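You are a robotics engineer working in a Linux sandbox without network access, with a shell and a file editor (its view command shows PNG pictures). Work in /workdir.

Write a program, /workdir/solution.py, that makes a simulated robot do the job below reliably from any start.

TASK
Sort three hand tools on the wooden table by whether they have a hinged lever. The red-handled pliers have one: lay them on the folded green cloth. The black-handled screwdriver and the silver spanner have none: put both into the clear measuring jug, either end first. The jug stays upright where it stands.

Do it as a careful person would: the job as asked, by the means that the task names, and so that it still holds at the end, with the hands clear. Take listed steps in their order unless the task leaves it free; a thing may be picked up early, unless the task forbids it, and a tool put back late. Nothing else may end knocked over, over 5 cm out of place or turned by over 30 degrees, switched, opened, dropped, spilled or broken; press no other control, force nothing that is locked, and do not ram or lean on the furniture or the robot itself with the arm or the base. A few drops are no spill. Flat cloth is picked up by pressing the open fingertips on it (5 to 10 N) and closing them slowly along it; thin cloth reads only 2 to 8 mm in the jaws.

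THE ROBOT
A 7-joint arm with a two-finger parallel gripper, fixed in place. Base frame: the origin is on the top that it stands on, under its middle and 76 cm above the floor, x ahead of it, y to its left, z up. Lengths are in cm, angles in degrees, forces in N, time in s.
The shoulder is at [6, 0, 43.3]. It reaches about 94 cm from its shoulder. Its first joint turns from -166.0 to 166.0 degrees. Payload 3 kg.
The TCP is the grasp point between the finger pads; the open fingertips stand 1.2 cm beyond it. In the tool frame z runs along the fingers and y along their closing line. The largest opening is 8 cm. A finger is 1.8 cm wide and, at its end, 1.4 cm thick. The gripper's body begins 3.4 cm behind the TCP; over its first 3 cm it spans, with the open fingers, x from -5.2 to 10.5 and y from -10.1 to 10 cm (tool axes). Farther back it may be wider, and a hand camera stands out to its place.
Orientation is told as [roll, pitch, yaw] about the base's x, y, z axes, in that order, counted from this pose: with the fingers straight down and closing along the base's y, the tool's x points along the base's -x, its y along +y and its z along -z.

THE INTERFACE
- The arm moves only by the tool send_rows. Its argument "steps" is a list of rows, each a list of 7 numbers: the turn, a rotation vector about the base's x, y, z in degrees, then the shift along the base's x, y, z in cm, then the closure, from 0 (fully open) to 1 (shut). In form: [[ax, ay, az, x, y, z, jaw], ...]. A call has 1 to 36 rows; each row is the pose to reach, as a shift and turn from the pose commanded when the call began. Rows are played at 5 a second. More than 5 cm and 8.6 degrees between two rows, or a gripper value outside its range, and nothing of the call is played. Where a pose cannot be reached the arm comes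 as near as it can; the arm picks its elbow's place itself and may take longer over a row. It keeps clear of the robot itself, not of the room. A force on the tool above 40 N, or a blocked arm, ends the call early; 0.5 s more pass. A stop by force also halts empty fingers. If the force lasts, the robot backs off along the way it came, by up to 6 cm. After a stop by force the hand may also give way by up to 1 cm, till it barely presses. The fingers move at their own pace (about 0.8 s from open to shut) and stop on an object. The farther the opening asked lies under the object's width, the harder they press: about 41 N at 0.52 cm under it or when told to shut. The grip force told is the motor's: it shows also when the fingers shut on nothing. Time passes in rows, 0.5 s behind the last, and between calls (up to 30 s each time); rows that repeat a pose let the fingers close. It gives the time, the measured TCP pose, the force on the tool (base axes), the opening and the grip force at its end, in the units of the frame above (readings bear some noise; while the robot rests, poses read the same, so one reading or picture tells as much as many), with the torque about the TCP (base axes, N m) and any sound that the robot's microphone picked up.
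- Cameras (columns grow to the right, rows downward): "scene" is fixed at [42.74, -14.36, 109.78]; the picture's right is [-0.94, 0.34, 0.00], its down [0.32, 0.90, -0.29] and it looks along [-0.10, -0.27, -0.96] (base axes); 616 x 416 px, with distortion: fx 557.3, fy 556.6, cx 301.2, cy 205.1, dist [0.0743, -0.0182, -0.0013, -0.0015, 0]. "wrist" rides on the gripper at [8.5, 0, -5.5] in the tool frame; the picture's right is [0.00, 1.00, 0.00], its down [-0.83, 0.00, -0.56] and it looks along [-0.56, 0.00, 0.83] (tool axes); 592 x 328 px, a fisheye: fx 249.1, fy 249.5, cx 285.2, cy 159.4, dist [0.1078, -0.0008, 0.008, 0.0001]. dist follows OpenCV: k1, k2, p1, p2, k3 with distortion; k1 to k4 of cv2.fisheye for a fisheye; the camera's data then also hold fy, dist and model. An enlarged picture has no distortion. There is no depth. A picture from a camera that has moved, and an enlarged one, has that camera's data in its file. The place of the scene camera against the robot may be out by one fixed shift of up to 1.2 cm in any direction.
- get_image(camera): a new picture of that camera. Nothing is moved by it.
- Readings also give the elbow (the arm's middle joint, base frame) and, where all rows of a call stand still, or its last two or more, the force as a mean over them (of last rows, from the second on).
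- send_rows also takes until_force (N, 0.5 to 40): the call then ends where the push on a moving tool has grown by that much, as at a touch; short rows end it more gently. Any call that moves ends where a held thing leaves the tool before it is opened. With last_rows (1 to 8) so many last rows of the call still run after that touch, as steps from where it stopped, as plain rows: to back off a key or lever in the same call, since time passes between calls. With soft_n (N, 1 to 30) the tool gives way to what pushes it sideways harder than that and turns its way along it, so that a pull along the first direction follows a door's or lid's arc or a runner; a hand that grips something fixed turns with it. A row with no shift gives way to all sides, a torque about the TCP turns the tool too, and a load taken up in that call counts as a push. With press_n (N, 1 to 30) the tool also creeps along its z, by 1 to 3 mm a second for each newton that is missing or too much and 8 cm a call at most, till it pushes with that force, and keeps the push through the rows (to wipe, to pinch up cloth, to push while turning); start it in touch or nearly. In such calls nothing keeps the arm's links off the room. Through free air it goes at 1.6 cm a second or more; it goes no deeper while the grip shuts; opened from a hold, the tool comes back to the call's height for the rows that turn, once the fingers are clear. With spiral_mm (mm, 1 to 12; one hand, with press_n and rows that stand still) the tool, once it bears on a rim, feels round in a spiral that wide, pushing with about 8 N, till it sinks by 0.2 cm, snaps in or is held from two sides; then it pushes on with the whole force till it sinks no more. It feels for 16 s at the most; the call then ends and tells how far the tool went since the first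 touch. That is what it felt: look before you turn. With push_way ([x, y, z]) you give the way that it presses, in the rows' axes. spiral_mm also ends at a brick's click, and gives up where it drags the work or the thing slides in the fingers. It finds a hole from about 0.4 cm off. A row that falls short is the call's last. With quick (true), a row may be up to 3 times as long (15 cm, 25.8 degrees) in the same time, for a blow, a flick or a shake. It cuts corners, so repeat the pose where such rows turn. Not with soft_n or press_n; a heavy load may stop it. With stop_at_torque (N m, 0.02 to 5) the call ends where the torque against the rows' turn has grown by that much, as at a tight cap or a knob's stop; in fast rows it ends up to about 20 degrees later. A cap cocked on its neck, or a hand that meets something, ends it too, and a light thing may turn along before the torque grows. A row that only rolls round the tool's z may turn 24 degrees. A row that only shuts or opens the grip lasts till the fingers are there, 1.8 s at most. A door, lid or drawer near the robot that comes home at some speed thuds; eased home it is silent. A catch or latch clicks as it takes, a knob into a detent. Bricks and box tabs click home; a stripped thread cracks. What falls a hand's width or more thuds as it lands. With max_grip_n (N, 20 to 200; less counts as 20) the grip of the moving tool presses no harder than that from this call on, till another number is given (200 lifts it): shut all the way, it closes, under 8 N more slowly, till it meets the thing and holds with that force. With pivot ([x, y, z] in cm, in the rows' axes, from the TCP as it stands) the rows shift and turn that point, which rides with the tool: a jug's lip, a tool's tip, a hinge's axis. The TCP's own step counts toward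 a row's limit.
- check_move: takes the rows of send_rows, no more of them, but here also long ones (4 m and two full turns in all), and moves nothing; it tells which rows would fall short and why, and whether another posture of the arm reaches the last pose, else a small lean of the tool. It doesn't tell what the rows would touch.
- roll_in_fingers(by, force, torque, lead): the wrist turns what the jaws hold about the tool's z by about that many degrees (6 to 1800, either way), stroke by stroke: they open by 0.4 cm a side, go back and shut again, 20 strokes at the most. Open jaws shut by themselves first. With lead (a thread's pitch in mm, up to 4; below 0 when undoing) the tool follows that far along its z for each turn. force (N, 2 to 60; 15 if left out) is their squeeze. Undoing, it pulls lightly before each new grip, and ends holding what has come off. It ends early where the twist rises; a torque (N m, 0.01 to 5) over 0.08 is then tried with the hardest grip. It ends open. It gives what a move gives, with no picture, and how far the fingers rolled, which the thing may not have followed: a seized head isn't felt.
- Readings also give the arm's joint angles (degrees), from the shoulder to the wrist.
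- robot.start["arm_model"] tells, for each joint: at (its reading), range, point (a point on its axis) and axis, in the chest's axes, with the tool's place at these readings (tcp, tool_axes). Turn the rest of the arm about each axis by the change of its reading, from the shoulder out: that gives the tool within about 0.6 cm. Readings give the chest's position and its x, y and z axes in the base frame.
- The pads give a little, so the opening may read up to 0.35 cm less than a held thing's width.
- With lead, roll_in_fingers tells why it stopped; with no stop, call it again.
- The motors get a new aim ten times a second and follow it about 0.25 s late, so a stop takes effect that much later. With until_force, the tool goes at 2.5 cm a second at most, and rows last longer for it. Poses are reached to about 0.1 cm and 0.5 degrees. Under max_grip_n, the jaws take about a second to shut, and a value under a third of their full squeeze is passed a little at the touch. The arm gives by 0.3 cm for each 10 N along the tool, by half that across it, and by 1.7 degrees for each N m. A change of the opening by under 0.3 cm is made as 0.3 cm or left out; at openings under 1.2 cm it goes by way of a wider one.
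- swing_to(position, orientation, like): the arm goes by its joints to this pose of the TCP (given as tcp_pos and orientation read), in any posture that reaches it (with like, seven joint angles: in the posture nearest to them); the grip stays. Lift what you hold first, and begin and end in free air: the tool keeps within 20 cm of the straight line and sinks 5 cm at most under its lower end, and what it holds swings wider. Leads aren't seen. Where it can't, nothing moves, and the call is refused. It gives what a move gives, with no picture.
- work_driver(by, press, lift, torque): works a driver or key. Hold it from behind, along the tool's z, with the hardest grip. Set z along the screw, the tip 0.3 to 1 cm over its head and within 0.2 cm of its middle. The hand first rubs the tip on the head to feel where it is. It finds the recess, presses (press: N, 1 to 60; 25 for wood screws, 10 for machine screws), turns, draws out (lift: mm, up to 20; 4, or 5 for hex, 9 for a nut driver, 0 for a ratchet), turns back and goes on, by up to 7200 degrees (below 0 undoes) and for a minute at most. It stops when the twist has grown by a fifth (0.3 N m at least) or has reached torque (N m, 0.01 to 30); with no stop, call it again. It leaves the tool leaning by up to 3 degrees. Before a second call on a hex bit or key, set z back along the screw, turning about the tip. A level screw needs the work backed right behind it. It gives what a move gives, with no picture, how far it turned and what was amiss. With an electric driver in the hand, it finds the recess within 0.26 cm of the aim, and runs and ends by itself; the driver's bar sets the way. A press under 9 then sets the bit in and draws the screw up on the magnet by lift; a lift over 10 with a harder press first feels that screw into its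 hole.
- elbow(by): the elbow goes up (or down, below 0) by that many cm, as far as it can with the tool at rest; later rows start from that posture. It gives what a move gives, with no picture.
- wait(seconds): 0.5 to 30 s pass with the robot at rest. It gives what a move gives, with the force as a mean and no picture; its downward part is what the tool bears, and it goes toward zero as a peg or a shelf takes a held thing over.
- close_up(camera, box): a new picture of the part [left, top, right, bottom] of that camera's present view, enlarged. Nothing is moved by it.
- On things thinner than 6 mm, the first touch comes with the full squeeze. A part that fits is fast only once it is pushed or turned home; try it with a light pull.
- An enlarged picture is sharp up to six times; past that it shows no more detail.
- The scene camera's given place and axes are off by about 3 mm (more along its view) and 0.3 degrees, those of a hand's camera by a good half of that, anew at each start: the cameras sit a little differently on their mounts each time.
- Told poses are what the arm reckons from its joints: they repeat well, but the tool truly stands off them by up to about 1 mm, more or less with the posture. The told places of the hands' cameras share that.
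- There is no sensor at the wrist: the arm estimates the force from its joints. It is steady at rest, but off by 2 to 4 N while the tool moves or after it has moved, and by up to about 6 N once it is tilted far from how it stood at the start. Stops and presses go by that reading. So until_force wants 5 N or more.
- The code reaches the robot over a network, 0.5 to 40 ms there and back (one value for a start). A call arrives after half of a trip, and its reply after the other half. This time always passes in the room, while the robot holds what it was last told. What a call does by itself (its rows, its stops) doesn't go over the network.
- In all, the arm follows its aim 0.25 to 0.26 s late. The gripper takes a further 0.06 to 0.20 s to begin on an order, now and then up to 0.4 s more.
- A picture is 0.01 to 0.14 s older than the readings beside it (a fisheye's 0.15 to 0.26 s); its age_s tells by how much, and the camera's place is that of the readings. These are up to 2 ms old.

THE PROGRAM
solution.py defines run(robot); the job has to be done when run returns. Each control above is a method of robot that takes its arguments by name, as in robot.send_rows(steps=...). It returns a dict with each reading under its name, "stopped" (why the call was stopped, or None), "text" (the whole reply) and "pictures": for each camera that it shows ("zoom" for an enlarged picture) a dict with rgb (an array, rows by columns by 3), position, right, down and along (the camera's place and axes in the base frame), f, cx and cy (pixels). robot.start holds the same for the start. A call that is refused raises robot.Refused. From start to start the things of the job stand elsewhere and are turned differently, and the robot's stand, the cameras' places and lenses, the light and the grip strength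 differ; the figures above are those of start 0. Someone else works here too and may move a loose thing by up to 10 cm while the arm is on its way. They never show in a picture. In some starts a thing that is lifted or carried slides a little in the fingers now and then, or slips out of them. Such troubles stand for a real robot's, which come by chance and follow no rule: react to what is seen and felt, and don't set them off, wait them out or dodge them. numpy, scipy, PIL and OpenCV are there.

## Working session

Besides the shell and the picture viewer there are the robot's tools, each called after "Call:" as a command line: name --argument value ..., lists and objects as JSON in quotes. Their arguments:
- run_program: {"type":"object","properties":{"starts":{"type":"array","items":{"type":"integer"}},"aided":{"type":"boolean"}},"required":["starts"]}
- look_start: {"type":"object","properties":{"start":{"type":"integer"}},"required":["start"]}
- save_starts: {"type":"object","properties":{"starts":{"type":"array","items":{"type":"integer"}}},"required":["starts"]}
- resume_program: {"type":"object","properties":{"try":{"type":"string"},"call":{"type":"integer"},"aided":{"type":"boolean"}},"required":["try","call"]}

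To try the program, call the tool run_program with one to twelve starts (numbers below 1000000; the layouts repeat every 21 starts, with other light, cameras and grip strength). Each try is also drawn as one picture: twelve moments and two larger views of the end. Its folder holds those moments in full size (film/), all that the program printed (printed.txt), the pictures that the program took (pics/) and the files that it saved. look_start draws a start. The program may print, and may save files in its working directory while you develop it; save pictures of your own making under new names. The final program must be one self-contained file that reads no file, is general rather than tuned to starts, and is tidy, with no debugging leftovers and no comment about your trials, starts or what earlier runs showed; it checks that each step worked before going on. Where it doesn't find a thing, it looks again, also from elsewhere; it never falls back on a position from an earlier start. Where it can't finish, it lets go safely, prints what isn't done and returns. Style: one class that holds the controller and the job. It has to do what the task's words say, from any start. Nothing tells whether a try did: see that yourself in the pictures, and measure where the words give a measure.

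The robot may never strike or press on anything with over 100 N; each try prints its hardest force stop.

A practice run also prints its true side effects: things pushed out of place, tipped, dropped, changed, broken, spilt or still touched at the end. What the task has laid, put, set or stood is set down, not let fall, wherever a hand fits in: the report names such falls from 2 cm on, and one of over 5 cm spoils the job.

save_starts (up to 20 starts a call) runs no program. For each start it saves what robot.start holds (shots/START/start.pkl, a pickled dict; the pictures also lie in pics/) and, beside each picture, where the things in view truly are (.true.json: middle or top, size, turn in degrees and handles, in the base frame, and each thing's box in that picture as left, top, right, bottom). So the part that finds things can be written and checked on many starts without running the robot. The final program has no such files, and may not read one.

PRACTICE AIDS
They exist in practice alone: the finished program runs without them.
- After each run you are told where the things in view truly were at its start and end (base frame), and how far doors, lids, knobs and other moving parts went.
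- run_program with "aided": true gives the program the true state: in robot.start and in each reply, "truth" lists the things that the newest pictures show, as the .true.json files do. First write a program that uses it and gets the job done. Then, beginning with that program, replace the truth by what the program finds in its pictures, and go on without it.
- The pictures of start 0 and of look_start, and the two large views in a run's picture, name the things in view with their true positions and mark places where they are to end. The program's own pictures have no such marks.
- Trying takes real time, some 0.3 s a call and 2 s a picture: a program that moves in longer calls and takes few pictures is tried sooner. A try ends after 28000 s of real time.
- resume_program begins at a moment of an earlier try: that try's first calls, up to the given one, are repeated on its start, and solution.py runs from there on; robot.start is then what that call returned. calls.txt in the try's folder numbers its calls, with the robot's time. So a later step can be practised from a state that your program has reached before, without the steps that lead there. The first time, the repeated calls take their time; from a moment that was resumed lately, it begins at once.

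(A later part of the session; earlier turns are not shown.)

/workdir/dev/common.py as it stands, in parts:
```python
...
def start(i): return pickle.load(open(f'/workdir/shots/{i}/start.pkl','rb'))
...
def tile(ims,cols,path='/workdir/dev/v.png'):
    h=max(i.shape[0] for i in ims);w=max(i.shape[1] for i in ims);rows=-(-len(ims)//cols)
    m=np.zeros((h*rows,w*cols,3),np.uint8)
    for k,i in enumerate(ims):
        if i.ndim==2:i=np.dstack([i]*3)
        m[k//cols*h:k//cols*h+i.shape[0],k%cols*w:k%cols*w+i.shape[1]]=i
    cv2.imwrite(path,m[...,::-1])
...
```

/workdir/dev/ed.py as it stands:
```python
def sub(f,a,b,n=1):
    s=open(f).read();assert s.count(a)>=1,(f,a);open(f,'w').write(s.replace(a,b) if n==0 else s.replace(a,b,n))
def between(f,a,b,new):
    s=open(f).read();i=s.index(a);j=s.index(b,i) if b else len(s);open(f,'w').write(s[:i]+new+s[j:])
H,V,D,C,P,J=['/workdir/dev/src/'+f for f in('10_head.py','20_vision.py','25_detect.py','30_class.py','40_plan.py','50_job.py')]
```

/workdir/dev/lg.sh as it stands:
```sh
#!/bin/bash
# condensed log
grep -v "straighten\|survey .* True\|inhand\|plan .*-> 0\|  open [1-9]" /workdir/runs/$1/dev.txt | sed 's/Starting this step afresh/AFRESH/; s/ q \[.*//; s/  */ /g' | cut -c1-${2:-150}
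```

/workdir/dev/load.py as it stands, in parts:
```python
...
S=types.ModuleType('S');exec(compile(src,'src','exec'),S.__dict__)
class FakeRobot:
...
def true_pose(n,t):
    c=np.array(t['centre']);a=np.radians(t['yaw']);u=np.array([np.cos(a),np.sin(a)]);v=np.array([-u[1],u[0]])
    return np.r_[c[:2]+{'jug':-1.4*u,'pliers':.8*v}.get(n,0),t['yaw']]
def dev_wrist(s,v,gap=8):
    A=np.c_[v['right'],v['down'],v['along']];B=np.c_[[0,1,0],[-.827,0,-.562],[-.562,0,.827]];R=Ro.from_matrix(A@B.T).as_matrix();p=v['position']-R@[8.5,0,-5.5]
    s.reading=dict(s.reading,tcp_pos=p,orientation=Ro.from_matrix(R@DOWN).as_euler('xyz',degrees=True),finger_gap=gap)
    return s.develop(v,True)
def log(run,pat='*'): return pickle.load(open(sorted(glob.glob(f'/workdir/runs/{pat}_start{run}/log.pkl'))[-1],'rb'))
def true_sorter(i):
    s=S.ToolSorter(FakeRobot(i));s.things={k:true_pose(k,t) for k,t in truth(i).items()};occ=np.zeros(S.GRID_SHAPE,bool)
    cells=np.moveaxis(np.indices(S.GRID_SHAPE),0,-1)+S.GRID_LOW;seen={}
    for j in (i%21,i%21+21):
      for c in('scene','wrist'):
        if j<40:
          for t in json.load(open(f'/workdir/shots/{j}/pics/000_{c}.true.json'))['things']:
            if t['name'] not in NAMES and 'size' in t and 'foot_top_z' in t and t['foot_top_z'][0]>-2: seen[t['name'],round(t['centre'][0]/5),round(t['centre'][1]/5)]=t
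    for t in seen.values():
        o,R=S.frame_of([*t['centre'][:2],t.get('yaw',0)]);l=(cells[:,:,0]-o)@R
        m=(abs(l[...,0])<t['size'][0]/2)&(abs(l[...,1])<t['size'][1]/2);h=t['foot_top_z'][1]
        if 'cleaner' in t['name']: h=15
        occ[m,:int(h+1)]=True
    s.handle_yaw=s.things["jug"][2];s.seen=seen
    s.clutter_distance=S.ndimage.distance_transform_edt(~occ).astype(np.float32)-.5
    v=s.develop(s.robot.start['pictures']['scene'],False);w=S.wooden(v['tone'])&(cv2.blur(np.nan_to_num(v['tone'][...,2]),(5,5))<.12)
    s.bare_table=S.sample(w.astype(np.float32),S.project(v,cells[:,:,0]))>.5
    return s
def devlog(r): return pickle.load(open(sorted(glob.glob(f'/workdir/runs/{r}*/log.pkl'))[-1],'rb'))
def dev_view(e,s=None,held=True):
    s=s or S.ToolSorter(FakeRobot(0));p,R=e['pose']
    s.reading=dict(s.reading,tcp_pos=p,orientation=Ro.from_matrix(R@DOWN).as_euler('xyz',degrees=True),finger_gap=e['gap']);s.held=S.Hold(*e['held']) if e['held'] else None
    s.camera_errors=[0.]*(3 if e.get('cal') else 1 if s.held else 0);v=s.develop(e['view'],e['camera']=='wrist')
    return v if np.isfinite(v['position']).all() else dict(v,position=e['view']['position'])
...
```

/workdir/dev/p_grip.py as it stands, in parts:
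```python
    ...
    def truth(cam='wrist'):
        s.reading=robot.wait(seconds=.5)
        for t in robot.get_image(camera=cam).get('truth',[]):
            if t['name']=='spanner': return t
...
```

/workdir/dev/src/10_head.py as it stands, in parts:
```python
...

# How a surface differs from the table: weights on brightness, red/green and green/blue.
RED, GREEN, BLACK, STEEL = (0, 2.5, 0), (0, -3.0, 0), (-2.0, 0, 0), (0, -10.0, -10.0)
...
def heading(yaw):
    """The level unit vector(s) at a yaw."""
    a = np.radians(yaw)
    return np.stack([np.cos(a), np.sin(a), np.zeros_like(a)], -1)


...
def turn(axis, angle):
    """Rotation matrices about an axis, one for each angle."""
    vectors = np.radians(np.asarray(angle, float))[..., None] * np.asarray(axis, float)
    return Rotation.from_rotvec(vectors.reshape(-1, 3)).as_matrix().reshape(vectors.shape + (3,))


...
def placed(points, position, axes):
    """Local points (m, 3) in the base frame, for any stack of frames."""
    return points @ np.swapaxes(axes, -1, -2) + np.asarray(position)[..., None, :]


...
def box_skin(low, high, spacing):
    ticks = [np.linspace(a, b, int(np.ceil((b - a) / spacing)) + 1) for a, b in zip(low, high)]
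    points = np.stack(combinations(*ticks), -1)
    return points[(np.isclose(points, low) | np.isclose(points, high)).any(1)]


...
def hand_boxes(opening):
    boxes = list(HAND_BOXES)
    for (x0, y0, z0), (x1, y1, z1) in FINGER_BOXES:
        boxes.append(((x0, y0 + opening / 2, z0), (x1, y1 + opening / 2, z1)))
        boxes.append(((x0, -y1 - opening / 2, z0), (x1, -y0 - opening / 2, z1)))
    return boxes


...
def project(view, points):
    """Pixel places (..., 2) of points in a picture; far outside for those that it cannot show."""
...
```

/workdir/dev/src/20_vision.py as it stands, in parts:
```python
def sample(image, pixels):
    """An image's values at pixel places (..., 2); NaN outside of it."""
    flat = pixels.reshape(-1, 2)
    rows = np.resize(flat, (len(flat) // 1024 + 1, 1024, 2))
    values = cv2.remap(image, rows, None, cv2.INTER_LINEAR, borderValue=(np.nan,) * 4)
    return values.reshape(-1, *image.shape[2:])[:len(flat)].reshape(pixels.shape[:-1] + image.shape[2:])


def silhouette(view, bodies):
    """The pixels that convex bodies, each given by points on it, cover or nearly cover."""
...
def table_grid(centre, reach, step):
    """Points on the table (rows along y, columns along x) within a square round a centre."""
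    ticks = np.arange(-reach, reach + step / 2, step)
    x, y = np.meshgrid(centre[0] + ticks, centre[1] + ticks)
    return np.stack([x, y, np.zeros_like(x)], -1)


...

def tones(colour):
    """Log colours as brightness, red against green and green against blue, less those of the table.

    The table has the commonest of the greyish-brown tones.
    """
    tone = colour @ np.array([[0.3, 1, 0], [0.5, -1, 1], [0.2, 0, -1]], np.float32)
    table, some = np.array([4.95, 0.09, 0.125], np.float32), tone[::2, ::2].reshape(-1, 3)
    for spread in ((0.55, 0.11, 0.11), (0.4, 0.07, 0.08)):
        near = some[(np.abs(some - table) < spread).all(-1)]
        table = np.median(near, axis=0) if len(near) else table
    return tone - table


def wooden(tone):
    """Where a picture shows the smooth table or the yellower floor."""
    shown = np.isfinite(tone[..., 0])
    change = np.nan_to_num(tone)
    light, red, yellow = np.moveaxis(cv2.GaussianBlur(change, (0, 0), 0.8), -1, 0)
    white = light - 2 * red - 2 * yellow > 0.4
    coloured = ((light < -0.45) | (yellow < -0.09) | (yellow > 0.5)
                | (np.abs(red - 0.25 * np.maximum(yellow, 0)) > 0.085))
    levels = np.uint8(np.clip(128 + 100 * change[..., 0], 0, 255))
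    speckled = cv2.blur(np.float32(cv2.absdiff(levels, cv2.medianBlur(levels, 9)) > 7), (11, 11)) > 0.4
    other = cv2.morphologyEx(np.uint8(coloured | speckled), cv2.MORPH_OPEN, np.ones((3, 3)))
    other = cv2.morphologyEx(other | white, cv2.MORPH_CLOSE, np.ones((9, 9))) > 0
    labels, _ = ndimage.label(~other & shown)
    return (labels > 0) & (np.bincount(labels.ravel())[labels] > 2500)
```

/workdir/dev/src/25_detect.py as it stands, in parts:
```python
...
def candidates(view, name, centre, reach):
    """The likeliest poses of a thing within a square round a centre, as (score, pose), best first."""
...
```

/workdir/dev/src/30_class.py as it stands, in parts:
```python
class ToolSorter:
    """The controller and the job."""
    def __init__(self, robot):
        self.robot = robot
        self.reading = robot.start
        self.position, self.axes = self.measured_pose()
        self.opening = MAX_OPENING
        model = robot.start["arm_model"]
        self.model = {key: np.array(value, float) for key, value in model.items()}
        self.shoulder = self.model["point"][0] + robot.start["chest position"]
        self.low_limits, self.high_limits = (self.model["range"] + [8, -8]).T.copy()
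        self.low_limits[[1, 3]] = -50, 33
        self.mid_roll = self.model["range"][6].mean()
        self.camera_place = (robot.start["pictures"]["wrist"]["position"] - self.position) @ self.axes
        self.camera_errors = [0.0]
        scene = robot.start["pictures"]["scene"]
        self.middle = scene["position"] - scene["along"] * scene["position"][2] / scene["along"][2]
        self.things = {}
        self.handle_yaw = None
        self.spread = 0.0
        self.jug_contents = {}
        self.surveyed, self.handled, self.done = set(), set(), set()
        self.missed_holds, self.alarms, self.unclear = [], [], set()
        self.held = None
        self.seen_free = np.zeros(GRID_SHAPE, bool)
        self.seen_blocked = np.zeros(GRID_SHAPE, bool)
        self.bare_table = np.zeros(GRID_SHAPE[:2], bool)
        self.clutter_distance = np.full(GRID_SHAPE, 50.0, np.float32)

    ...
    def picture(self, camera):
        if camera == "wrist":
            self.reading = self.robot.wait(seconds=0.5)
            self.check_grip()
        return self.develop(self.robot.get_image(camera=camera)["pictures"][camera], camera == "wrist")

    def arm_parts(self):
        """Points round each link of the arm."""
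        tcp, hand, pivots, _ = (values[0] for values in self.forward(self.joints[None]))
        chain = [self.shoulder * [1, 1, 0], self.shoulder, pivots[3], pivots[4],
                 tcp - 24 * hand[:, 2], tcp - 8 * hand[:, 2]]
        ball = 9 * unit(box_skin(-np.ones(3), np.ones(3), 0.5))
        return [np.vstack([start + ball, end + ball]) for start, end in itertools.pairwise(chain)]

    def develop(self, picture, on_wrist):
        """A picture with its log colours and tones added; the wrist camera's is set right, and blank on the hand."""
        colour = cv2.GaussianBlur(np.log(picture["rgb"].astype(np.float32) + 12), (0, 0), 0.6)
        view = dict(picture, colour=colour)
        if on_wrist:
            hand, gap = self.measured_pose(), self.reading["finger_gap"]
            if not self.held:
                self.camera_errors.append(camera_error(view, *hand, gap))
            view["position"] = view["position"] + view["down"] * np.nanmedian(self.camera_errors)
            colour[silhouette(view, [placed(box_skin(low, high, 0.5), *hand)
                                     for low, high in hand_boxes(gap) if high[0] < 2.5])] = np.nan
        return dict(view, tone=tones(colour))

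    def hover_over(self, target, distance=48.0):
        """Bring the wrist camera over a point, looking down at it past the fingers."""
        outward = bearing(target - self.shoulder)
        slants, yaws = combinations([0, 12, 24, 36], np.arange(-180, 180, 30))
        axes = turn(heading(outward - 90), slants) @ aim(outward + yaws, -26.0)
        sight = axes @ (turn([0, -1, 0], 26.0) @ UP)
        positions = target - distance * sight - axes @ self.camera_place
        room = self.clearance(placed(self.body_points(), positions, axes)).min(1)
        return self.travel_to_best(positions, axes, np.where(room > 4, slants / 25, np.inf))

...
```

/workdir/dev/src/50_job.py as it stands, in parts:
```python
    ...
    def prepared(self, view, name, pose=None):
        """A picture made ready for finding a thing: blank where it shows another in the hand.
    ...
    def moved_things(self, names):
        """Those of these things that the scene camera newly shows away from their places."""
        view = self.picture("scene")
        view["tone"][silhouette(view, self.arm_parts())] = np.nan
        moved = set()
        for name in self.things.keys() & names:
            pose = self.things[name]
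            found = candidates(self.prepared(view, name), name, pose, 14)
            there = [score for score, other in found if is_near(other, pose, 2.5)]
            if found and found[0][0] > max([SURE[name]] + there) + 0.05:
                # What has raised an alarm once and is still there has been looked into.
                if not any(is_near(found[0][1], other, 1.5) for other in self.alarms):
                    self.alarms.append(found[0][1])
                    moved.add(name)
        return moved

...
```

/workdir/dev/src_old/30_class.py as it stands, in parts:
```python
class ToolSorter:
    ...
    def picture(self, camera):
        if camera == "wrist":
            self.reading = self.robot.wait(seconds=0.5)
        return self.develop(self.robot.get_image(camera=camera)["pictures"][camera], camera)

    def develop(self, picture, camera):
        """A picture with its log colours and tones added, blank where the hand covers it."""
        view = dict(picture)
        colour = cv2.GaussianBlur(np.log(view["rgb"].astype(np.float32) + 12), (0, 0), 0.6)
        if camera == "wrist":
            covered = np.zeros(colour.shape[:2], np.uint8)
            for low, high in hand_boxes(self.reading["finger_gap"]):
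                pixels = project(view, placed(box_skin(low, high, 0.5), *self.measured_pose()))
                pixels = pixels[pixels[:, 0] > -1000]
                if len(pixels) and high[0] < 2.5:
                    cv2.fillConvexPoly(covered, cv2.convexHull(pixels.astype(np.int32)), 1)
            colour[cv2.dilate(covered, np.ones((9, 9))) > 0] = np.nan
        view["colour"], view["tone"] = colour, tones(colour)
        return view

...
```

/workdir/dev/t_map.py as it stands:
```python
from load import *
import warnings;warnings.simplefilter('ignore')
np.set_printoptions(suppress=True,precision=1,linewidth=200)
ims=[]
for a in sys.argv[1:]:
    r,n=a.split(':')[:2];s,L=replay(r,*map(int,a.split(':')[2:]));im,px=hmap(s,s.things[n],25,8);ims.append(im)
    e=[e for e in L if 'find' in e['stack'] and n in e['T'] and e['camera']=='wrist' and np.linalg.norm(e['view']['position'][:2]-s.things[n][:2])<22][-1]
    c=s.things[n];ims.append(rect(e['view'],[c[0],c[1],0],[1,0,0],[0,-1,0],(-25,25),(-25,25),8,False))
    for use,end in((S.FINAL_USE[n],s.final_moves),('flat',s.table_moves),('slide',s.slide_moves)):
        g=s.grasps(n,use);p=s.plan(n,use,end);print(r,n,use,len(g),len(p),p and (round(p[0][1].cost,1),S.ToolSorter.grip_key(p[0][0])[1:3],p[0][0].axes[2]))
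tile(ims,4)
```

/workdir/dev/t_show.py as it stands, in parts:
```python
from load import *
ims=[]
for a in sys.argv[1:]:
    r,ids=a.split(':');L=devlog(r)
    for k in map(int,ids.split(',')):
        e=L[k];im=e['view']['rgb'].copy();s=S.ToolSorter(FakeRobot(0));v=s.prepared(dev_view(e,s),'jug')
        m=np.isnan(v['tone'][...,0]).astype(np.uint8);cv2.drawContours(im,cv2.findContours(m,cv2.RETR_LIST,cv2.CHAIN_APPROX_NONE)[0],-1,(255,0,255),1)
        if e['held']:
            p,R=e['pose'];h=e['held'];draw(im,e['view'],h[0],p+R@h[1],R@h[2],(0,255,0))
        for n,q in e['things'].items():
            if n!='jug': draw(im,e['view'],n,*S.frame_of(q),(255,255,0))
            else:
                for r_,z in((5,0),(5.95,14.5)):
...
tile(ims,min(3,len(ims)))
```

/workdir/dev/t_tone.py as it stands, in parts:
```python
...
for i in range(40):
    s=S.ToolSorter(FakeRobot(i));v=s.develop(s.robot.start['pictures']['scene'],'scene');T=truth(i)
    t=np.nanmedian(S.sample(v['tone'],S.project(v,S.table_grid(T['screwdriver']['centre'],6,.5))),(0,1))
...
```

```bash
cd /workdir/dev; cat > e1.py <<'E'
from ed import *
between(V,'def tones(colour):','def wooden(tone):','''def commonest(tones, guess, spreads):
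    """The tone round which most of these gather, sought from a guess within ever smaller spreads."""
    tones = tones.reshape(-1, 3)
    for spread in spreads:
        near = tones[(np.abs(tones - guess) < (0.55, spread, spread)).all(-1)]
        guess = np.median(near, axis=0) if len(near) else guess
    return np.float32(guess)


''')
sub(H,'''# How a surface differs''','''# A tone is a log colour as brightness, red against green and green against blue.
TO_TONE = np.float32([[0.3, 1, 0], [0.5, -1, 1], [0.2, 0, -1]])
GREYISH_BROWN = (4.95, 0.07, 0.11)
# How a surface differs''')
sub(H,"# How a surface differs from the table: weights on brightness, red/green and green/blue.","# How a surface differs from the table, as weights on its tone.")
sub(C,'''        self.camera_errors = [0.0]
''','''        self.camera_errors = [0.0]
        self.table_tones = {"scene": [], "wrist": []}
''')
sub(C,'''["pictures"][camera], camera == "wrist")''','''["pictures"][camera], camera)''')
sub(C,'''def develop(self, picture, on_wrist):
        """A picture with its log colours and tones added; the wrist camera's is set right, and blank on the hand."""''','''def develop(self, picture, camera):
        """A picture with its log colours added, and its tones as they differ from the table's.

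        The wrist camera's place is set right, and its picture is left blank where it shows the hand.
        """''')
sub(C,"        if on_wrist:\n",'        if camera == "wrist":\n')
sub(C,'''        return dict(view, tone=tones(colour))
''','''        # Each camera has its own colour cast. Most of what it shows of the work area is table.
        tone, seen = colour @ TO_TONE, self.table_tones[camera]
        work_area = sample(tone, project(view, table_grid(self.middle, 28, 1.0)))
        if np.isfinite(work_area).mean() > 0.25:
            seen.append(commonest(work_area, GREYISH_BROWN, (0.25, 0.1, 0.07)))
        table = commonest(tone[::2, ::2], np.median(seen or [GREYISH_BROWN], axis=0), (0.09, 0.07))
        return dict(view, tone=tone - table)
''')
s=open('load.py').read()
s=s.replace("s.develop(v,True)","s.develop(v,'wrist')").replace("['scene'],False)","['scene'],'scene')").replace("s.develop(e['view'],e['camera']=='wrist')","s.develop(e['view'],e['camera'])")
s=s.replace("s=s or S.ToolSorter(FakeRobot(0));p,R=e['pose']","s=s or S.ToolSorter(FakeRobot(e.get('start',0)));p,R=e['pose']")
s=s.replace("def devlog(r): return pickle.load(open(sorted(glob.glob(f'/workdir/runs/{r}*/log.pkl'))[-1],'rb'))","""def devlog(r):
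    f=sorted(glob.glob(f'/workdir/runs/{r}/log.pkl'))[-1];L=pickle.load(open(f,'rb'))
    for e in L: e['start']=int(f.split('start')[1].split('/')[0].split('_')[0])
    return L""")
open('load.py','w').write(s)
E
python e1.py; sed -i 's/s=S.ToolSorter(FakeRobot(0));v=s.prepared/s=S.ToolSorter(FakeRobot(e["start"]));v=s.prepared/' t_show.py
cat > t_tone2.py <<'E'
from load import *
import warnings;warnings.simplefilter('ignore')
np.set_printoptions(suppress=True,precision=2,linewidth=200)
def errs(v,T):
    pts=[np.r_[t['centre'][:2],0]+r*S.heading(np.arange(0,360,10)) for n,t in T.items() if n in S.TOOLS and t['centre'][2]<1.6 for r in(4,6)]
    if not pts: return
    x=S.sample(v['tone'],S.project(v,np.vstack(pts)));x=x[np.isfinite(x[:,0])]
    if len(x)>50: return np.median(x,0)
for f in sorted(glob.glob('/workdir/runs/02[134]*/log.pkl')):
    L=devlog(f.split('/')[-2]);s=S.ToolSorter(FakeRobot(L[0]['start']))
    r=np.array([x for x in [errs(dev_view(e,s),e['T']) for e in L] if x is not None]);w=np.array(s.table_tones['wrist'])
    print(f.split('/')[-2],r[np.abs(r).argmax(0),[0,1,2]],len(w),w[0],np.ptp(w,axis=0))
# share of table in the work area, and with an extreme colour cast
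for i in range(21):
    s=S.ToolSorter(FakeRobot(i));p=s.robot.start['pictures']['scene'];v=s.develop(p,'scene');x=S.sample(v['tone'],S.project(v,S.table_grid(s.middle,28,1.)))
    out=[]
    for g in([.86,1,1.12],[1.12,1,.86],[1,1.1,1],[1,.9,1]):
        s2=S.ToolSorter(FakeRobot(i));out.append(np.abs(errs(s2.develop(dict(p,rgb=np.uint8(np.clip(p['rgb']*g,0,255))),'scene'),truth(i))[1:]).max())
    print(i,'table %.2f floor %.2f'%((np.abs(x)<[.55,.07,.08]).all(-1).mean(),((np.abs(x-[0,.08,.24])<[.55,.07,.08]).all(-1)).mean()),np.array(out),end=' | ' if i%3<2 else '\n')
E
python t_tone2.py
```

```text
021_start11 [-0.29 -0.08 -0.12] 42 [4.94 0.04 0.1 ] [0.27 0.03 0.04]
021_start13 [-0.32 -0.02 -0.02] 35 [4.98 0.06 0.08] [0.34 0.02 0.03]
021_start15 [ 0.44 -0.1  -0.13] 66 [5.01 0.08 0.13] [0.32 0.03 0.03]
021_start20 [-0.31  0.03 -0.07] 63 [4.81 0.13 0.17] [0.29 0.01 0.01]
023_start14 [-0.1  -0.02 -0.03] 32 [5.17 0.11 0.14] [0.23 0.01 0.01]
023_start16 [-0.26 -0.06 -0.09] 35 [5.01 0.08 0.07] [0.26 0.02 0.02]
023_start23 [-0.22 -0.07 -0.11] 32 [5.11 0.13 0.18] [0.27 0.01 0.01]
023_start3 [ 0.53 -0.1  -0.14] 36 [4.96 0.08 0.19] [0.36 0.01 0.02]
023_start41 [-0.33 -0.04 -0.1 ] 64 [4.76 0.12 0.13] [0.31 0.01 0.01]
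023_start7 [-0.36 -0.07 -0.13] 29 [5.11 0.11 0.14] [0.18 0.02 0.02]
024_start10 [-0.27  0.02 -0.05] 69 [ 5.24 -0.06  0.03] [0.28 0.03 0.03]
024_start25 [-0.11 -0.1  -0.14] 24 [5.   0.09 0.13] [0.24 0.02 0.02]
024_start32 [-0.29 -0.09 -0.12] 71 [5.03 0.08 0.14] [0.28 0.02 0.03]
024_start35 [ 0.4  -0.09 -0.14] 61 [5.12 0.08 0.13] [0.38 0.02 0.02]
024_start44 [-0.26 -0.07 -0.1 ] 30 [4.97 0.08 0.16] [0.24 0.01 0.02]
024_start62 [-0.43 -0.1  -0.15] 46 [4.81 0.12 0.17] [0.38 0.01 0.01]
0 table 0.51 floor 0.28 [0.01 0.01 0.01 0.01] | 1 table 0.76 floor 0.04 [0.01 0.01 0.01 0.01] | 2 table 0.68 floor 0.14 [0.01 0.01 0.01 0.01]
3 table 0.68 floor 0.16 [0.02 0.02 0.02 0.02] | 4 table 0.75 floor 0.08 [0.01 0.01 0.01 0.01] | 5 table 0.67 floor 0.12 [0.01 0.01 0.   0.  ]
6 table 0.71 floor 0.17 [0.01 0.01 0.01 0.01] | 7 table 0.71 floor 0.10 [0.02 0.03 0.03 0.02] | 8 table 0.70 floor 0.16 [0.01 0.01 0.01 0.01]
9 table 0.69 floor 0.20 [0.01 0.01 0.01 0.01] | 10 table 0.82 floor 0.05 [0.03 0.03 0.03 0.03] | 11 table 0.84 floor 0.01 [0.02 0.02 0.02 0.02]
12 table 0.70 floor 0.18 [0.01 0.01 0.01 0.01] | 13 table 0.76 floor 0.09 [0.01 0.01 0.01 0.01] | 14 table 0.77 floor 0.07 [0.01 0.01 0.01 0.01]
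15 table 0.81 floor 0.04 [0.01 0.01 0.01 0.01] | 16 table 0.72 floor 0.07 [0.02 0.02 0.02 0.02] | 17 table 0.53 floor 0.41 [0.01 0.01 0.01 0.01]
18 table 0.77 floor 0.02 [0.01 0.01 0.01 0.01] | 19 table 0.57 floor 0.14 [0.01 0.01 0.01 0.01] | 20 table 0.78 floor 0.01 [0.01 0.01 0.01 0.01]
```

```bash
cd /workdir/dev; cat > /tmp/a.py <<'E'
import sys;sys.path.insert(0,'/workdir/dev')
from load import *
for i in (0,17,19,38,21,9,30):
    s=S.ToolSorter(FakeRobot(i));p=s.robot.start['pictures']['scene'];v=s.develop(p,'scene')
    for r in (12,20,28,40):
        x=S.sample(v['tone'],S.project(v,S.table_grid(s.middle,r,1.)))
        print(i,r,'%.2f %.2f'%((np.abs(x)<[.55,.07,.08]).all(-1).mean(),((np.abs(x-[0,.08,.24])<[.55,.07,.08]).all(-1)).mean()),end=' | ')
    print()
ims=[]
for i in (0,17,38):
    s=S.ToolSorter(FakeRobot(i));p=s.robot.start['pictures']['scene'];im=p['rgb'].copy()
    for q in S.project(p,S.table_grid(s.middle,28,4.)).reshape(-1,2): cv2.circle(im,(int(q[0]),int(q[1])),1,(255,0,255),-1)
    ims.append(im)
tile(ims,3)
E
python /tmp/a.py
```

```text
0 12 0.57 0.26 | 0 20 0.56 0.29 | 0 28 0.51 0.28 | 0 40 0.43 0.26 | 
17 12 0.54 0.36 | 17 20 0.54 0.41 | 17 28 0.53 0.41 | 17 40 0.43 0.37 | 
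19 12 0.72 0.07 | 19 20 0.58 0.09 | 19 28 0.57 0.14 | 19 40 0.47 0.14 | 
38 12 0.86 0.00 | 38 20 0.73 0.19 | 38 28 0.63 0.26 | 38 40 0.50 0.33 | 
21 12 0.51 0.00 | 21 20 0.51 0.00 | 21 28 0.50 0.00 | 21 40 0.50 0.00 | 
9 12 0.90 0.00 | 9 20 0.81 0.09 | 9 28 0.69 0.20 | 9 40 0.54 0.25 | 
30 12 0.90 0.00 | 30 20 0.86 0.02 | 30 28 0.72 0.16 | 30 40 0.58 0.22 | 
```

View /workdir/dev/v.png

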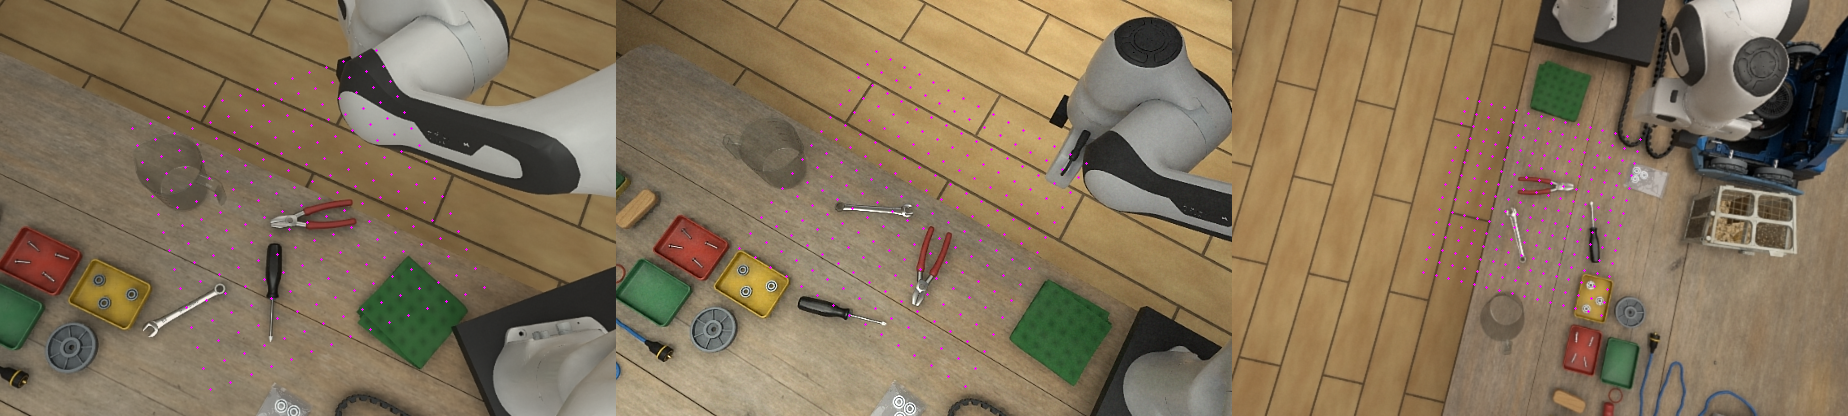

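```bash
cd /workdir/dev; cat > e1.py <<'E'
from ed import *
between(V,'def commonest(','def wooden(tone):','''def table_tone(tones, guess, spreads):
    """The table's tone among these, sought within ever smaller spreads from a guess.

    A wide spread takes in the floor as well, which is the redder and yellower of the two.
    """
    tones = tones.reshape(-1, 3)
    for spread in spreads:
        near = tones[(np.abs(tones - guess) < (0.55, spread, spread)).all(-1)]
        guess = np.quantile(near, 0.25 if spread > 0.1 else 0.5, axis=0) if len(near) else guess
    return np.float32(guess)


''')
between(C,"            colour[silhouette(view, [placed(box_skin(low, high, 0.5), *hand)","    def hover_over",'''            robot = [placed(box_skin(low, high, 0.5), *hand) for low, high in hand_boxes(gap) if high[0] < 2.5]
        else:
            robot = self.arm_parts()
        colour[silhouette(view, robot)] = np.nan
        # Each camera has its own colour cast.
        tone, seen = colour @ TO_TONE, self.table_tones[camera]
        work_area = sample(tone, project(view, table_grid(self.middle, 40, 1.0)))
        if np.isfinite(work_area).mean() > 0.25:
            seen.append(table_tone(work_area, GREYISH_BROWN, (0.25, 0.08, 0.07)))
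        table = table_tone(tone[::2, ::2], np.median(seen or [GREYISH_BROWN], axis=0), (0.08, 0.07))
        return dict(view, tone=tone - table)

''')
sub(C,"The wrist camera's place is set right, and its picture is left blank where it shows the hand.","It is left blank where it shows the robot, and the wrist camera's place is set right.")
sub(J,'''        view["tone"][silhouette(view, self.arm_parts())] = np.nan
''','')
s=open('load.py').read()
s=s.replace("finger_gap=e['gap']);s.held","finger_gap=e['gap']);s.reading['joint angles']=e.get('q',s.joints);s.held")
open('load.py','w').write(s)
E
python e1.py; sed -i 's/range(21)/range(40)/; s/i%3<2/i%5<4/; s/print(i,.table.*np.array(out),/print(i,round(float(max(out)),2),/' t_tone2.py; python t_tone2.py; cat t_det.py
```

```text
021_start11 [-0.29 -0.03 -0.04] 42 [4.92 0.03 0.1 ] [0.29 0.03 0.03]
021_start13 [-0.32 -0.02 -0.02] 35 [4.99 0.06 0.08] [0.33 0.02 0.02]
021_start15 [-0.15 -0.03 -0.04] 65 [4.98 0.08 0.13] [0.3  0.03 0.03]
021_start20 [-0.27  0.03 -0.03] 65 [4.73 0.12 0.16] [0.29 0.02 0.02]
023_start14 [-0.1  -0.02 -0.03] 30 [5.14 0.12 0.14] [0.23 0.01 0.01]
023_start16 [ 0.21 -0.03 -0.03] 34 [4.99 0.08 0.07] [0.34 0.03 0.02]
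023_start23 [-0.22 -0.02 -0.03] 30 [5.11 0.13 0.18] [0.22 0.01 0.01]
023_start3 [ 0.3  -0.03 -0.04] 36 [4.99 0.09 0.19] [0.28 0.01 0.02]
023_start41 [-0.33 -0.02 -0.03] 63 [4.71 0.11 0.13] [0.27 0.01 0.02]
023_start7 [-0.16 -0.02 -0.03] 29 [5.08 0.11 0.14] [0.16 0.02 0.03]
024_start10 [-0.27  0.02 -0.05] 69 [ 5.21 -0.06  0.03] [0.27 0.04 0.03]
024_start25 [-0.11 -0.02 -0.02] 23 [4.95 0.09 0.13] [0.24 0.03 0.03]
024_start32 [-0.19 -0.03 -0.04] 70 [5.01 0.08 0.14] [0.26 0.03 0.03]
024_start35 [-0.19 -0.03 -0.03] 60 [5.11 0.08 0.13] [0.38 0.02 0.02]
024_start44 [-0.26 -0.03 -0.04] 29 [4.96 0.09 0.16] [0.22 0.03 0.03]
024_start62 [-0.43  0.05 -0.03] 46 [4.77 0.12 0.17] [0.34 0.01 0.02]
0 0.01 | 1 0.01 | 2 0.01 | 3 0.02 | 4 0.01
5 0.01 | 6 0.01 | 7 0.03 | 8 0.0 | 9 0.01
10 0.03 | 11 0.02 | 12 0.01 | 13 0.01 | 14 0.01
15 0.01 | 16 0.02 | 17 0.01 | 18 0.01 | 19 0.01
20 0.01 | 21 0.01 | 22 0.01 | 23 0.01 | 24 0.01
25 0.02 | 26 0.01 | 27 0.02 | 28 0.02 | 29 0.01
30 0.01 | 31 0.02 | 32 0.02 | 33 0.01 | 34 0.01
35 0.01 | 36 0.01 | 37 0.02 | 38 0.01 | 39 0.02
from load import *
import time,warnings;warnings.simplefilter('ignore')
np.set_printoptions(precision=2,suppress=True,linewidth=200)
def ok(n,p,t,tol=2.2):
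    return np.linalg.norm((p-t)[:2])<tol and (n=='jug' or abs(S.wrap(p[2]-t[2],90 if n=='cloth' else 360))<10)
for n in sys.argv[1:]:
    R=[];t0=time.time();bad=[]
    for i in range(40):
        s=S.ToolSorter(FakeRobot(i));v=s.develop(s.robot.start['pictures']['scene'],False);t=true_pose(n,truth(i)[n])
        F=[(c,p[:3]) for c,p in S.candidates(v,n,np.array([50,0.]),90)]
        a=max([c for c,p in F if ok(n,p,t)],default=0);b=[(c,p) for c,p in F if not ok(n,p,t)]
        far=max([c for c,p in b if np.linalg.norm((p-t)[:2])>4],default=0)
        R.append((a,far))
        if not ok(n,F[0][1],t): bad.append(f"{i}: {a:.2f} {F[0][0]:.2f} {F[0][1].round()} d{(F[0][1]-t).round()}")
    R=np.array(R);print(n,'true',np.sort(R[:,0])[[0,1,2,5,20]],'false',np.sort(R[:,1])[[20,-5,-2,-1]],'t',(time.time()-t0)/40);print(bad[:12])
```

```bash
cd /workdir/dev; nproc; cat > t_all.py <<'E'
from load import *
import warnings;warnings.simplefilter('ignore')
from multiprocessing import Pool
np.set_printoptions(suppress=True,precision=2,linewidth=200)
def one(r):
    L=devlog(r);s=S.ToolSorter(FakeRobot(L[0]['start']));out=[]
    for k,e in enumerate(L):
        v=dev_view(e,s);s.things=dict(e['things'])
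        if e['camera']!='wrist' or e['stack'][-1]!='find': continue
        p,R=e['pose'];c=v['position']+48*R@(S.turn([0,-1,0],26.)@S.UP)
        for n,t in e['T'].items():
            if 'yaw' not in t or n in S.TOOLS and t['centre'][2]>3.5: continue
            q=true_pose(n,t)
            if np.linalg.norm(q[:2]-c[:2])>7: continue
            F=S.candidates(s.prepared(v,n),n,c,26)
            a=max([x for x,p in F if np.linalg.norm((p[:2]-q[:2]))<2.2],default=0);b=max([x for x,p in F if np.linalg.norm((p[:2]-q[:2]))>5],default=0)
            out.append((n,a,b,f'{r}:{k}'))
    return out
R=sum(Pool(4).map(one,[f.split('/')[-2] for f in sorted(glob.glob('/workdir/runs/%s*/log.pkl'%sys.argv[1]))]),[])
for n in S.SURE:
    x=[r for r in R if r[0]==n];print(n,len(x),'low',[(round(float(r[1]),2),r[3]) for r in sorted(x,key=lambda r:r[1])[:7]],'\n   false',[(round(float(r[2]),2),r[3]) for r in sorted(x,key=lambda r:-r[2])[:3]])
E
OMP_NUM_THREADS=1 python t_all.py '02[134]'; sed -i "s/\['scene'\],False)/['scene'],'scene')/" t_det.py
```

```text
2
pliers 46 low [(0.76, '021_start15:21'), (0.88, '024_start62:46'), (0.91, '023_start16:14'), (0.91, '024_start32:19'), (0.91, '023_start16:21'), (0.91, '023_start23:14'), (0.91, '024_start32:26')] 
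   false [(0.6, '023_start16:14'), (0.52, '021_start13:14'), (0.47, '023_start41:14')]
screwdriver 47 low [(0.7, '024_start62:8'), (0.72, '023_start41:8'), (0.72, '024_start10:60'), (0.72, '024_start10:43'), (0.75, '024_start10:45'), (0.77, '024_start10:86'), (0.77, '024_start10:68')] 
   false [(0.5, '023_start3:8'), (0.46, '024_start62:32'), (0.46, '023_start41:8')]
spanner 51 low [(0.45, '024_start10:43'), (0.57, '024_start10:86'), (0.58, '024_start10:60'), (0.61, '024_start10:45'), (0.67, '024_start10:33'), (0.68, '024_start10:11'), (0.68, '023_start7:11')] 
   false [(0.53, '024_start62:11'), (0.52, '023_start41:11'), (0.52, '023_start3:26')]
cloth 32 low [(0.42, '021_start15:21'), (0.56, '021_start15:5'), (0.63, '023_start23:21'), (0.64, '023_start16:21'), (0.66, '023_start3:21'), (0.67, '023_start14:21'), (0.68, '023_start7:29')] 
   false [(0.4, '023_start14:21'), (0.34, '023_start16:21'), (0.34, '023_start7:29')]
jug 57 low [(0.53, '021_start15:73'), (0.54, '021_start15:68'), (0.54, '021_start15:59'), (0.55, '021_start15:65'), (0.55, '021_start15:85'), (0.58, '021_start15:2'), (0.62, '021_start15:39')] 
   false [(0.5, '023_start16:27'), (0.5, '024_start32:2'), (0.5, '021_start15:73')]
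```

```bash
cd /workdir/dev; python t_map.py 024_start10:spanner:17 024_start10:screwdriver:17 024_start10:jug:17 2>&1 | head -8; cd ..; dev/lg.sh 024_start32 130 | head -150
```

```text
024_start10 spanner upright 0 0 []
024_start10 spanner flat 22 8 (np.float64(0.0), (np.float64(-0.3), np.float64(-0.0)), array([ 0.,  0., -1.]))
024_start10 spanner slide 147 20 (np.float64(0.0), (np.float64(-4.0), np.float64(0.0)), array([ 0.,  0., -1.]))
024_start10 screwdriver upright 0 0 []
024_start10 screwdriver flat 2 2 (np.float64(0.2), (np.float64(4.0), np.float64(0.0)), array([ 0.,  0., -1.]))
024_start10 screwdriver slide 63 12 (np.float64(0.2), (np.float64(4.0), np.float64(0.0)), array([ 0.,  0., -1.]))
Traceback (most recent call last):
  File "/workdir/dev/t_map.py", line 9, in <module>
 19 spot jug #2 True 0.81 [-0.05 -0.06 0. ]
```

```bash
cd /workdir; dev/lg.sh 024_start35 170 | sed -n '14,90p'
```

```text
 132 release pliers [ 24.4 20.5 -117.4] z 3.7
 146 spot cloth #21 True 0.73 [-0.21 0.05 -1.5 ]
 146 spot pliers #21 True 0.93 [-0.06 0.25 -0.69]
 146 in_place pliers -> True
 146 plan screwdriver upright -> (2, 1.7)
 158 confirm screwdriver #23 True 0.93 0.93 [-0.2 0.1 0.76]
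 165 open 0.0 gap 3.08 [30.6 61.4 1.6] tilt 31
 186 check_hold -> [0.61 0. 0. 0. ]
 186 confirm jug #24 True 0.71 0.55 [0.42 0.3 0. ]
 198 lower -> 0.09
 198 release screwdriver [51.3 58.8 -5.6] z 16.4
 212 spot jug #27 True 0.76 [-0.01 0.13 0. ]
 218 leaning screwdriver #27 0.99 mid [51.7 60.5 9.6] true [51.7, 58.9, 8.2]
 218 in_place screwdriver -> True
 218 plan spanner slide -> (6, 1.9)
 228 confirm spanner #31 True 0.68 0.64 [-0.25 -0.09 -0.29]
 235 open 0.0 gap 2.88 [38.3 52.4 1.6] tilt 47
 240 release spanner [ 34.6 49.6 134.7] z 1.6
 244 slide -> None
 244 TRUTH moved spanner [43.1, 47.4, 0.4] 135.0 -> [34.5, 49.7, 0.4] 135.0
 254 spot spanner #33 True 0.79 [-0.2 -0.05 -0.44]
 260 plan spanner upright -> (6, 1.2)
 272 confirm spanner #36 True 0.88 0.87 [-0.09 0.04 -0.34]
 280 open 0.0 gap 1.84 [39.9 44.2 1.5] tilt 37
 300 confirm jug #37 True 0.73 0.68 [0.23 0.19 0. ]
 309 FOLLOW short stopped in row 13: the force on the tool changed by as much [51.9 57.4 24.2] goal [51.9 57.4 16.6] F [-1.7, 1.8, 2.5] ['deliver', 'lower']
 310 lower -> 7.69
 322 TRUTH moved screwdriver [51.7, 58.9, 8.2] -72.0 -> [51.5, 59.3, 8.2] -76.0
 322 TRUTH moved jug [52.4, 56.9, 7.3] -71.0 -> [52.1, 57.2, 7.3] -75.0
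 322 confirm jug #39 True 0.73 0.66 [0.12 0.18 0. ]
 330 FOLLOW short stopped in row 13: the force on the tool changed by as much [51.7 57.9 24.1] goal [51.7 57.8 16.6] F [-0.4, 1.5, 2.2] ['deliver', 'lower']
 332 lower -> 7.63
 334 PRINT AFRESH: the spanner could not be set down at the jug.
 350 lower -> 0.15
 350 release spanner [ 30. 50. -90.] z 1.5
 364 spot jug #42 True 0.78 [0.07 0.09 0. ]
 370 survey jug -> (True, np.int64(284), -75.0)
 379 spot spanner #45 True 0.9 [ 0.15 0.24 -0.33]
 385 plan spanner upright -> (4, 0.0)
 394 confirm spanner #48 True 0.77 0.76 [ 0.12 0.11 -0.5 ]
 401 open 0.0 gap 1.84 [30.1 57.6 1.5] tilt 37
 415 confirm jug #49 True 0.73 0.67 [0.14 0.17 0. ]
 424 FOLLOW short stopped in row 13: the force on the tool changed by as much [51.7 57.8 24. ] goal [51.7 57.8 16.6] F [-2.6, 1.1, 0.9] ['deliver', 'lower']
 425 lower -> 7.57
 437 TRUTH moved screwdriver [51.5, 59.3, 8.2] -75.0 -> [51.8, 60.6, 8.2] -80.0
 437 TRUTH moved jug [52.1, 57.2, 7.3] -75.0 -> [52.2, 58.5, 7.3] -80.0
 437 confirm jug #51 True 0.74 0.68 [0.73 0.24 0. ]
 446 FOLLOW short stopped in row 13: the force on the tool changed by as much [52. 58.6 24. ] goal [52. 58.6 16.6] F [-0.7, 0.0, 0.4] ['deliver', 'lower']
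 448 lower -> 7.59
 450 PRINT AFRESH: the spanner could not be set down at the jug.
 466 lower -> 0.07
 466 release spanner [ 30. 50. -90.] z 1.5
 471 TRUTH moved screwdriver [51.8, 60.6, 8.2] -80.0 -> [52.1, 61.1, 8.2] -81.0
 471 TRUTH moved jug [52.2, 58.5, 7.3] -80.0 -> [52.4, 59.0, 7.3] -81.0
 480 spot jug #54 True 0.77 [0.08 0.07 0. ]
 486 survey jug -> (True, np.int64(280), -81.0)
 495 spot spanner #57 True 0.88 [ 0.25 0.13 -1.11]
 501 plan spanner upright -> (4, 0.0)
 510 confirm spanner #60 True 0.72 0.71 [ 0.15 0.12 -0.36]
 517 open 0.0 gap 1.84 [30. 57.6 1.5] tilt 37
 531 confirm jug #61 True 0.73 0.68 [0.26 0.24 0. ]
 540 FOLLOW short stopped in row 13: the force on the tool changed by as much [52.1 59.6 24. ] goal [52.2 59.5 16.7] F [-2.7, 0.7, -1.6] ['deliver', 'lower']
 542 lower -> 7.59
 554 TRUTH moved screwdriver [52.1, 61.1, 8.2] -81.0 -> [52.6, 62.4, 8.2] -85.0
 554 TRUTH moved jug [52.4, 59.0, 7.3] -81.0 -> [52.7, 60.2, 7.3] -85.0
 554 confirm jug #63 True 0.65 0.59 [0.72 0.32 0. ]
 563 FOLLOW short stopped in row 13: the force on the tool changed by as much [52.7 60.2 24. ] goal [52.7 60.3 16.6] F [-1.6, 0.5, -0.8] ['deliver', 'lower']
 564 lower -> 7.62
 567 PRINT AFRESH: the spanner could not be set down at the jug.
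 582 lower -> 0.1
 582 release spanner [ 30. 50. -90.] z 1.5
 586 TRUTH moved jug [52.7, 60.2, 7.3] -85.0 -> [52.9, 60.6, 7.3] -86.0
 595 spot jug #66 True 0.73 [0.09 0.14 0. ]
 601 survey jug -> (True, np.int64(272), -86.0)
 610 spot spanner #69 True 0.9 [ 0.12 0.07 -1.13]
 617 plan spanner upright -> (4, 0.0)
 625 confirm spanner #72 True 0.75 0.73 [ 0.09 0.09 -0.56]
```

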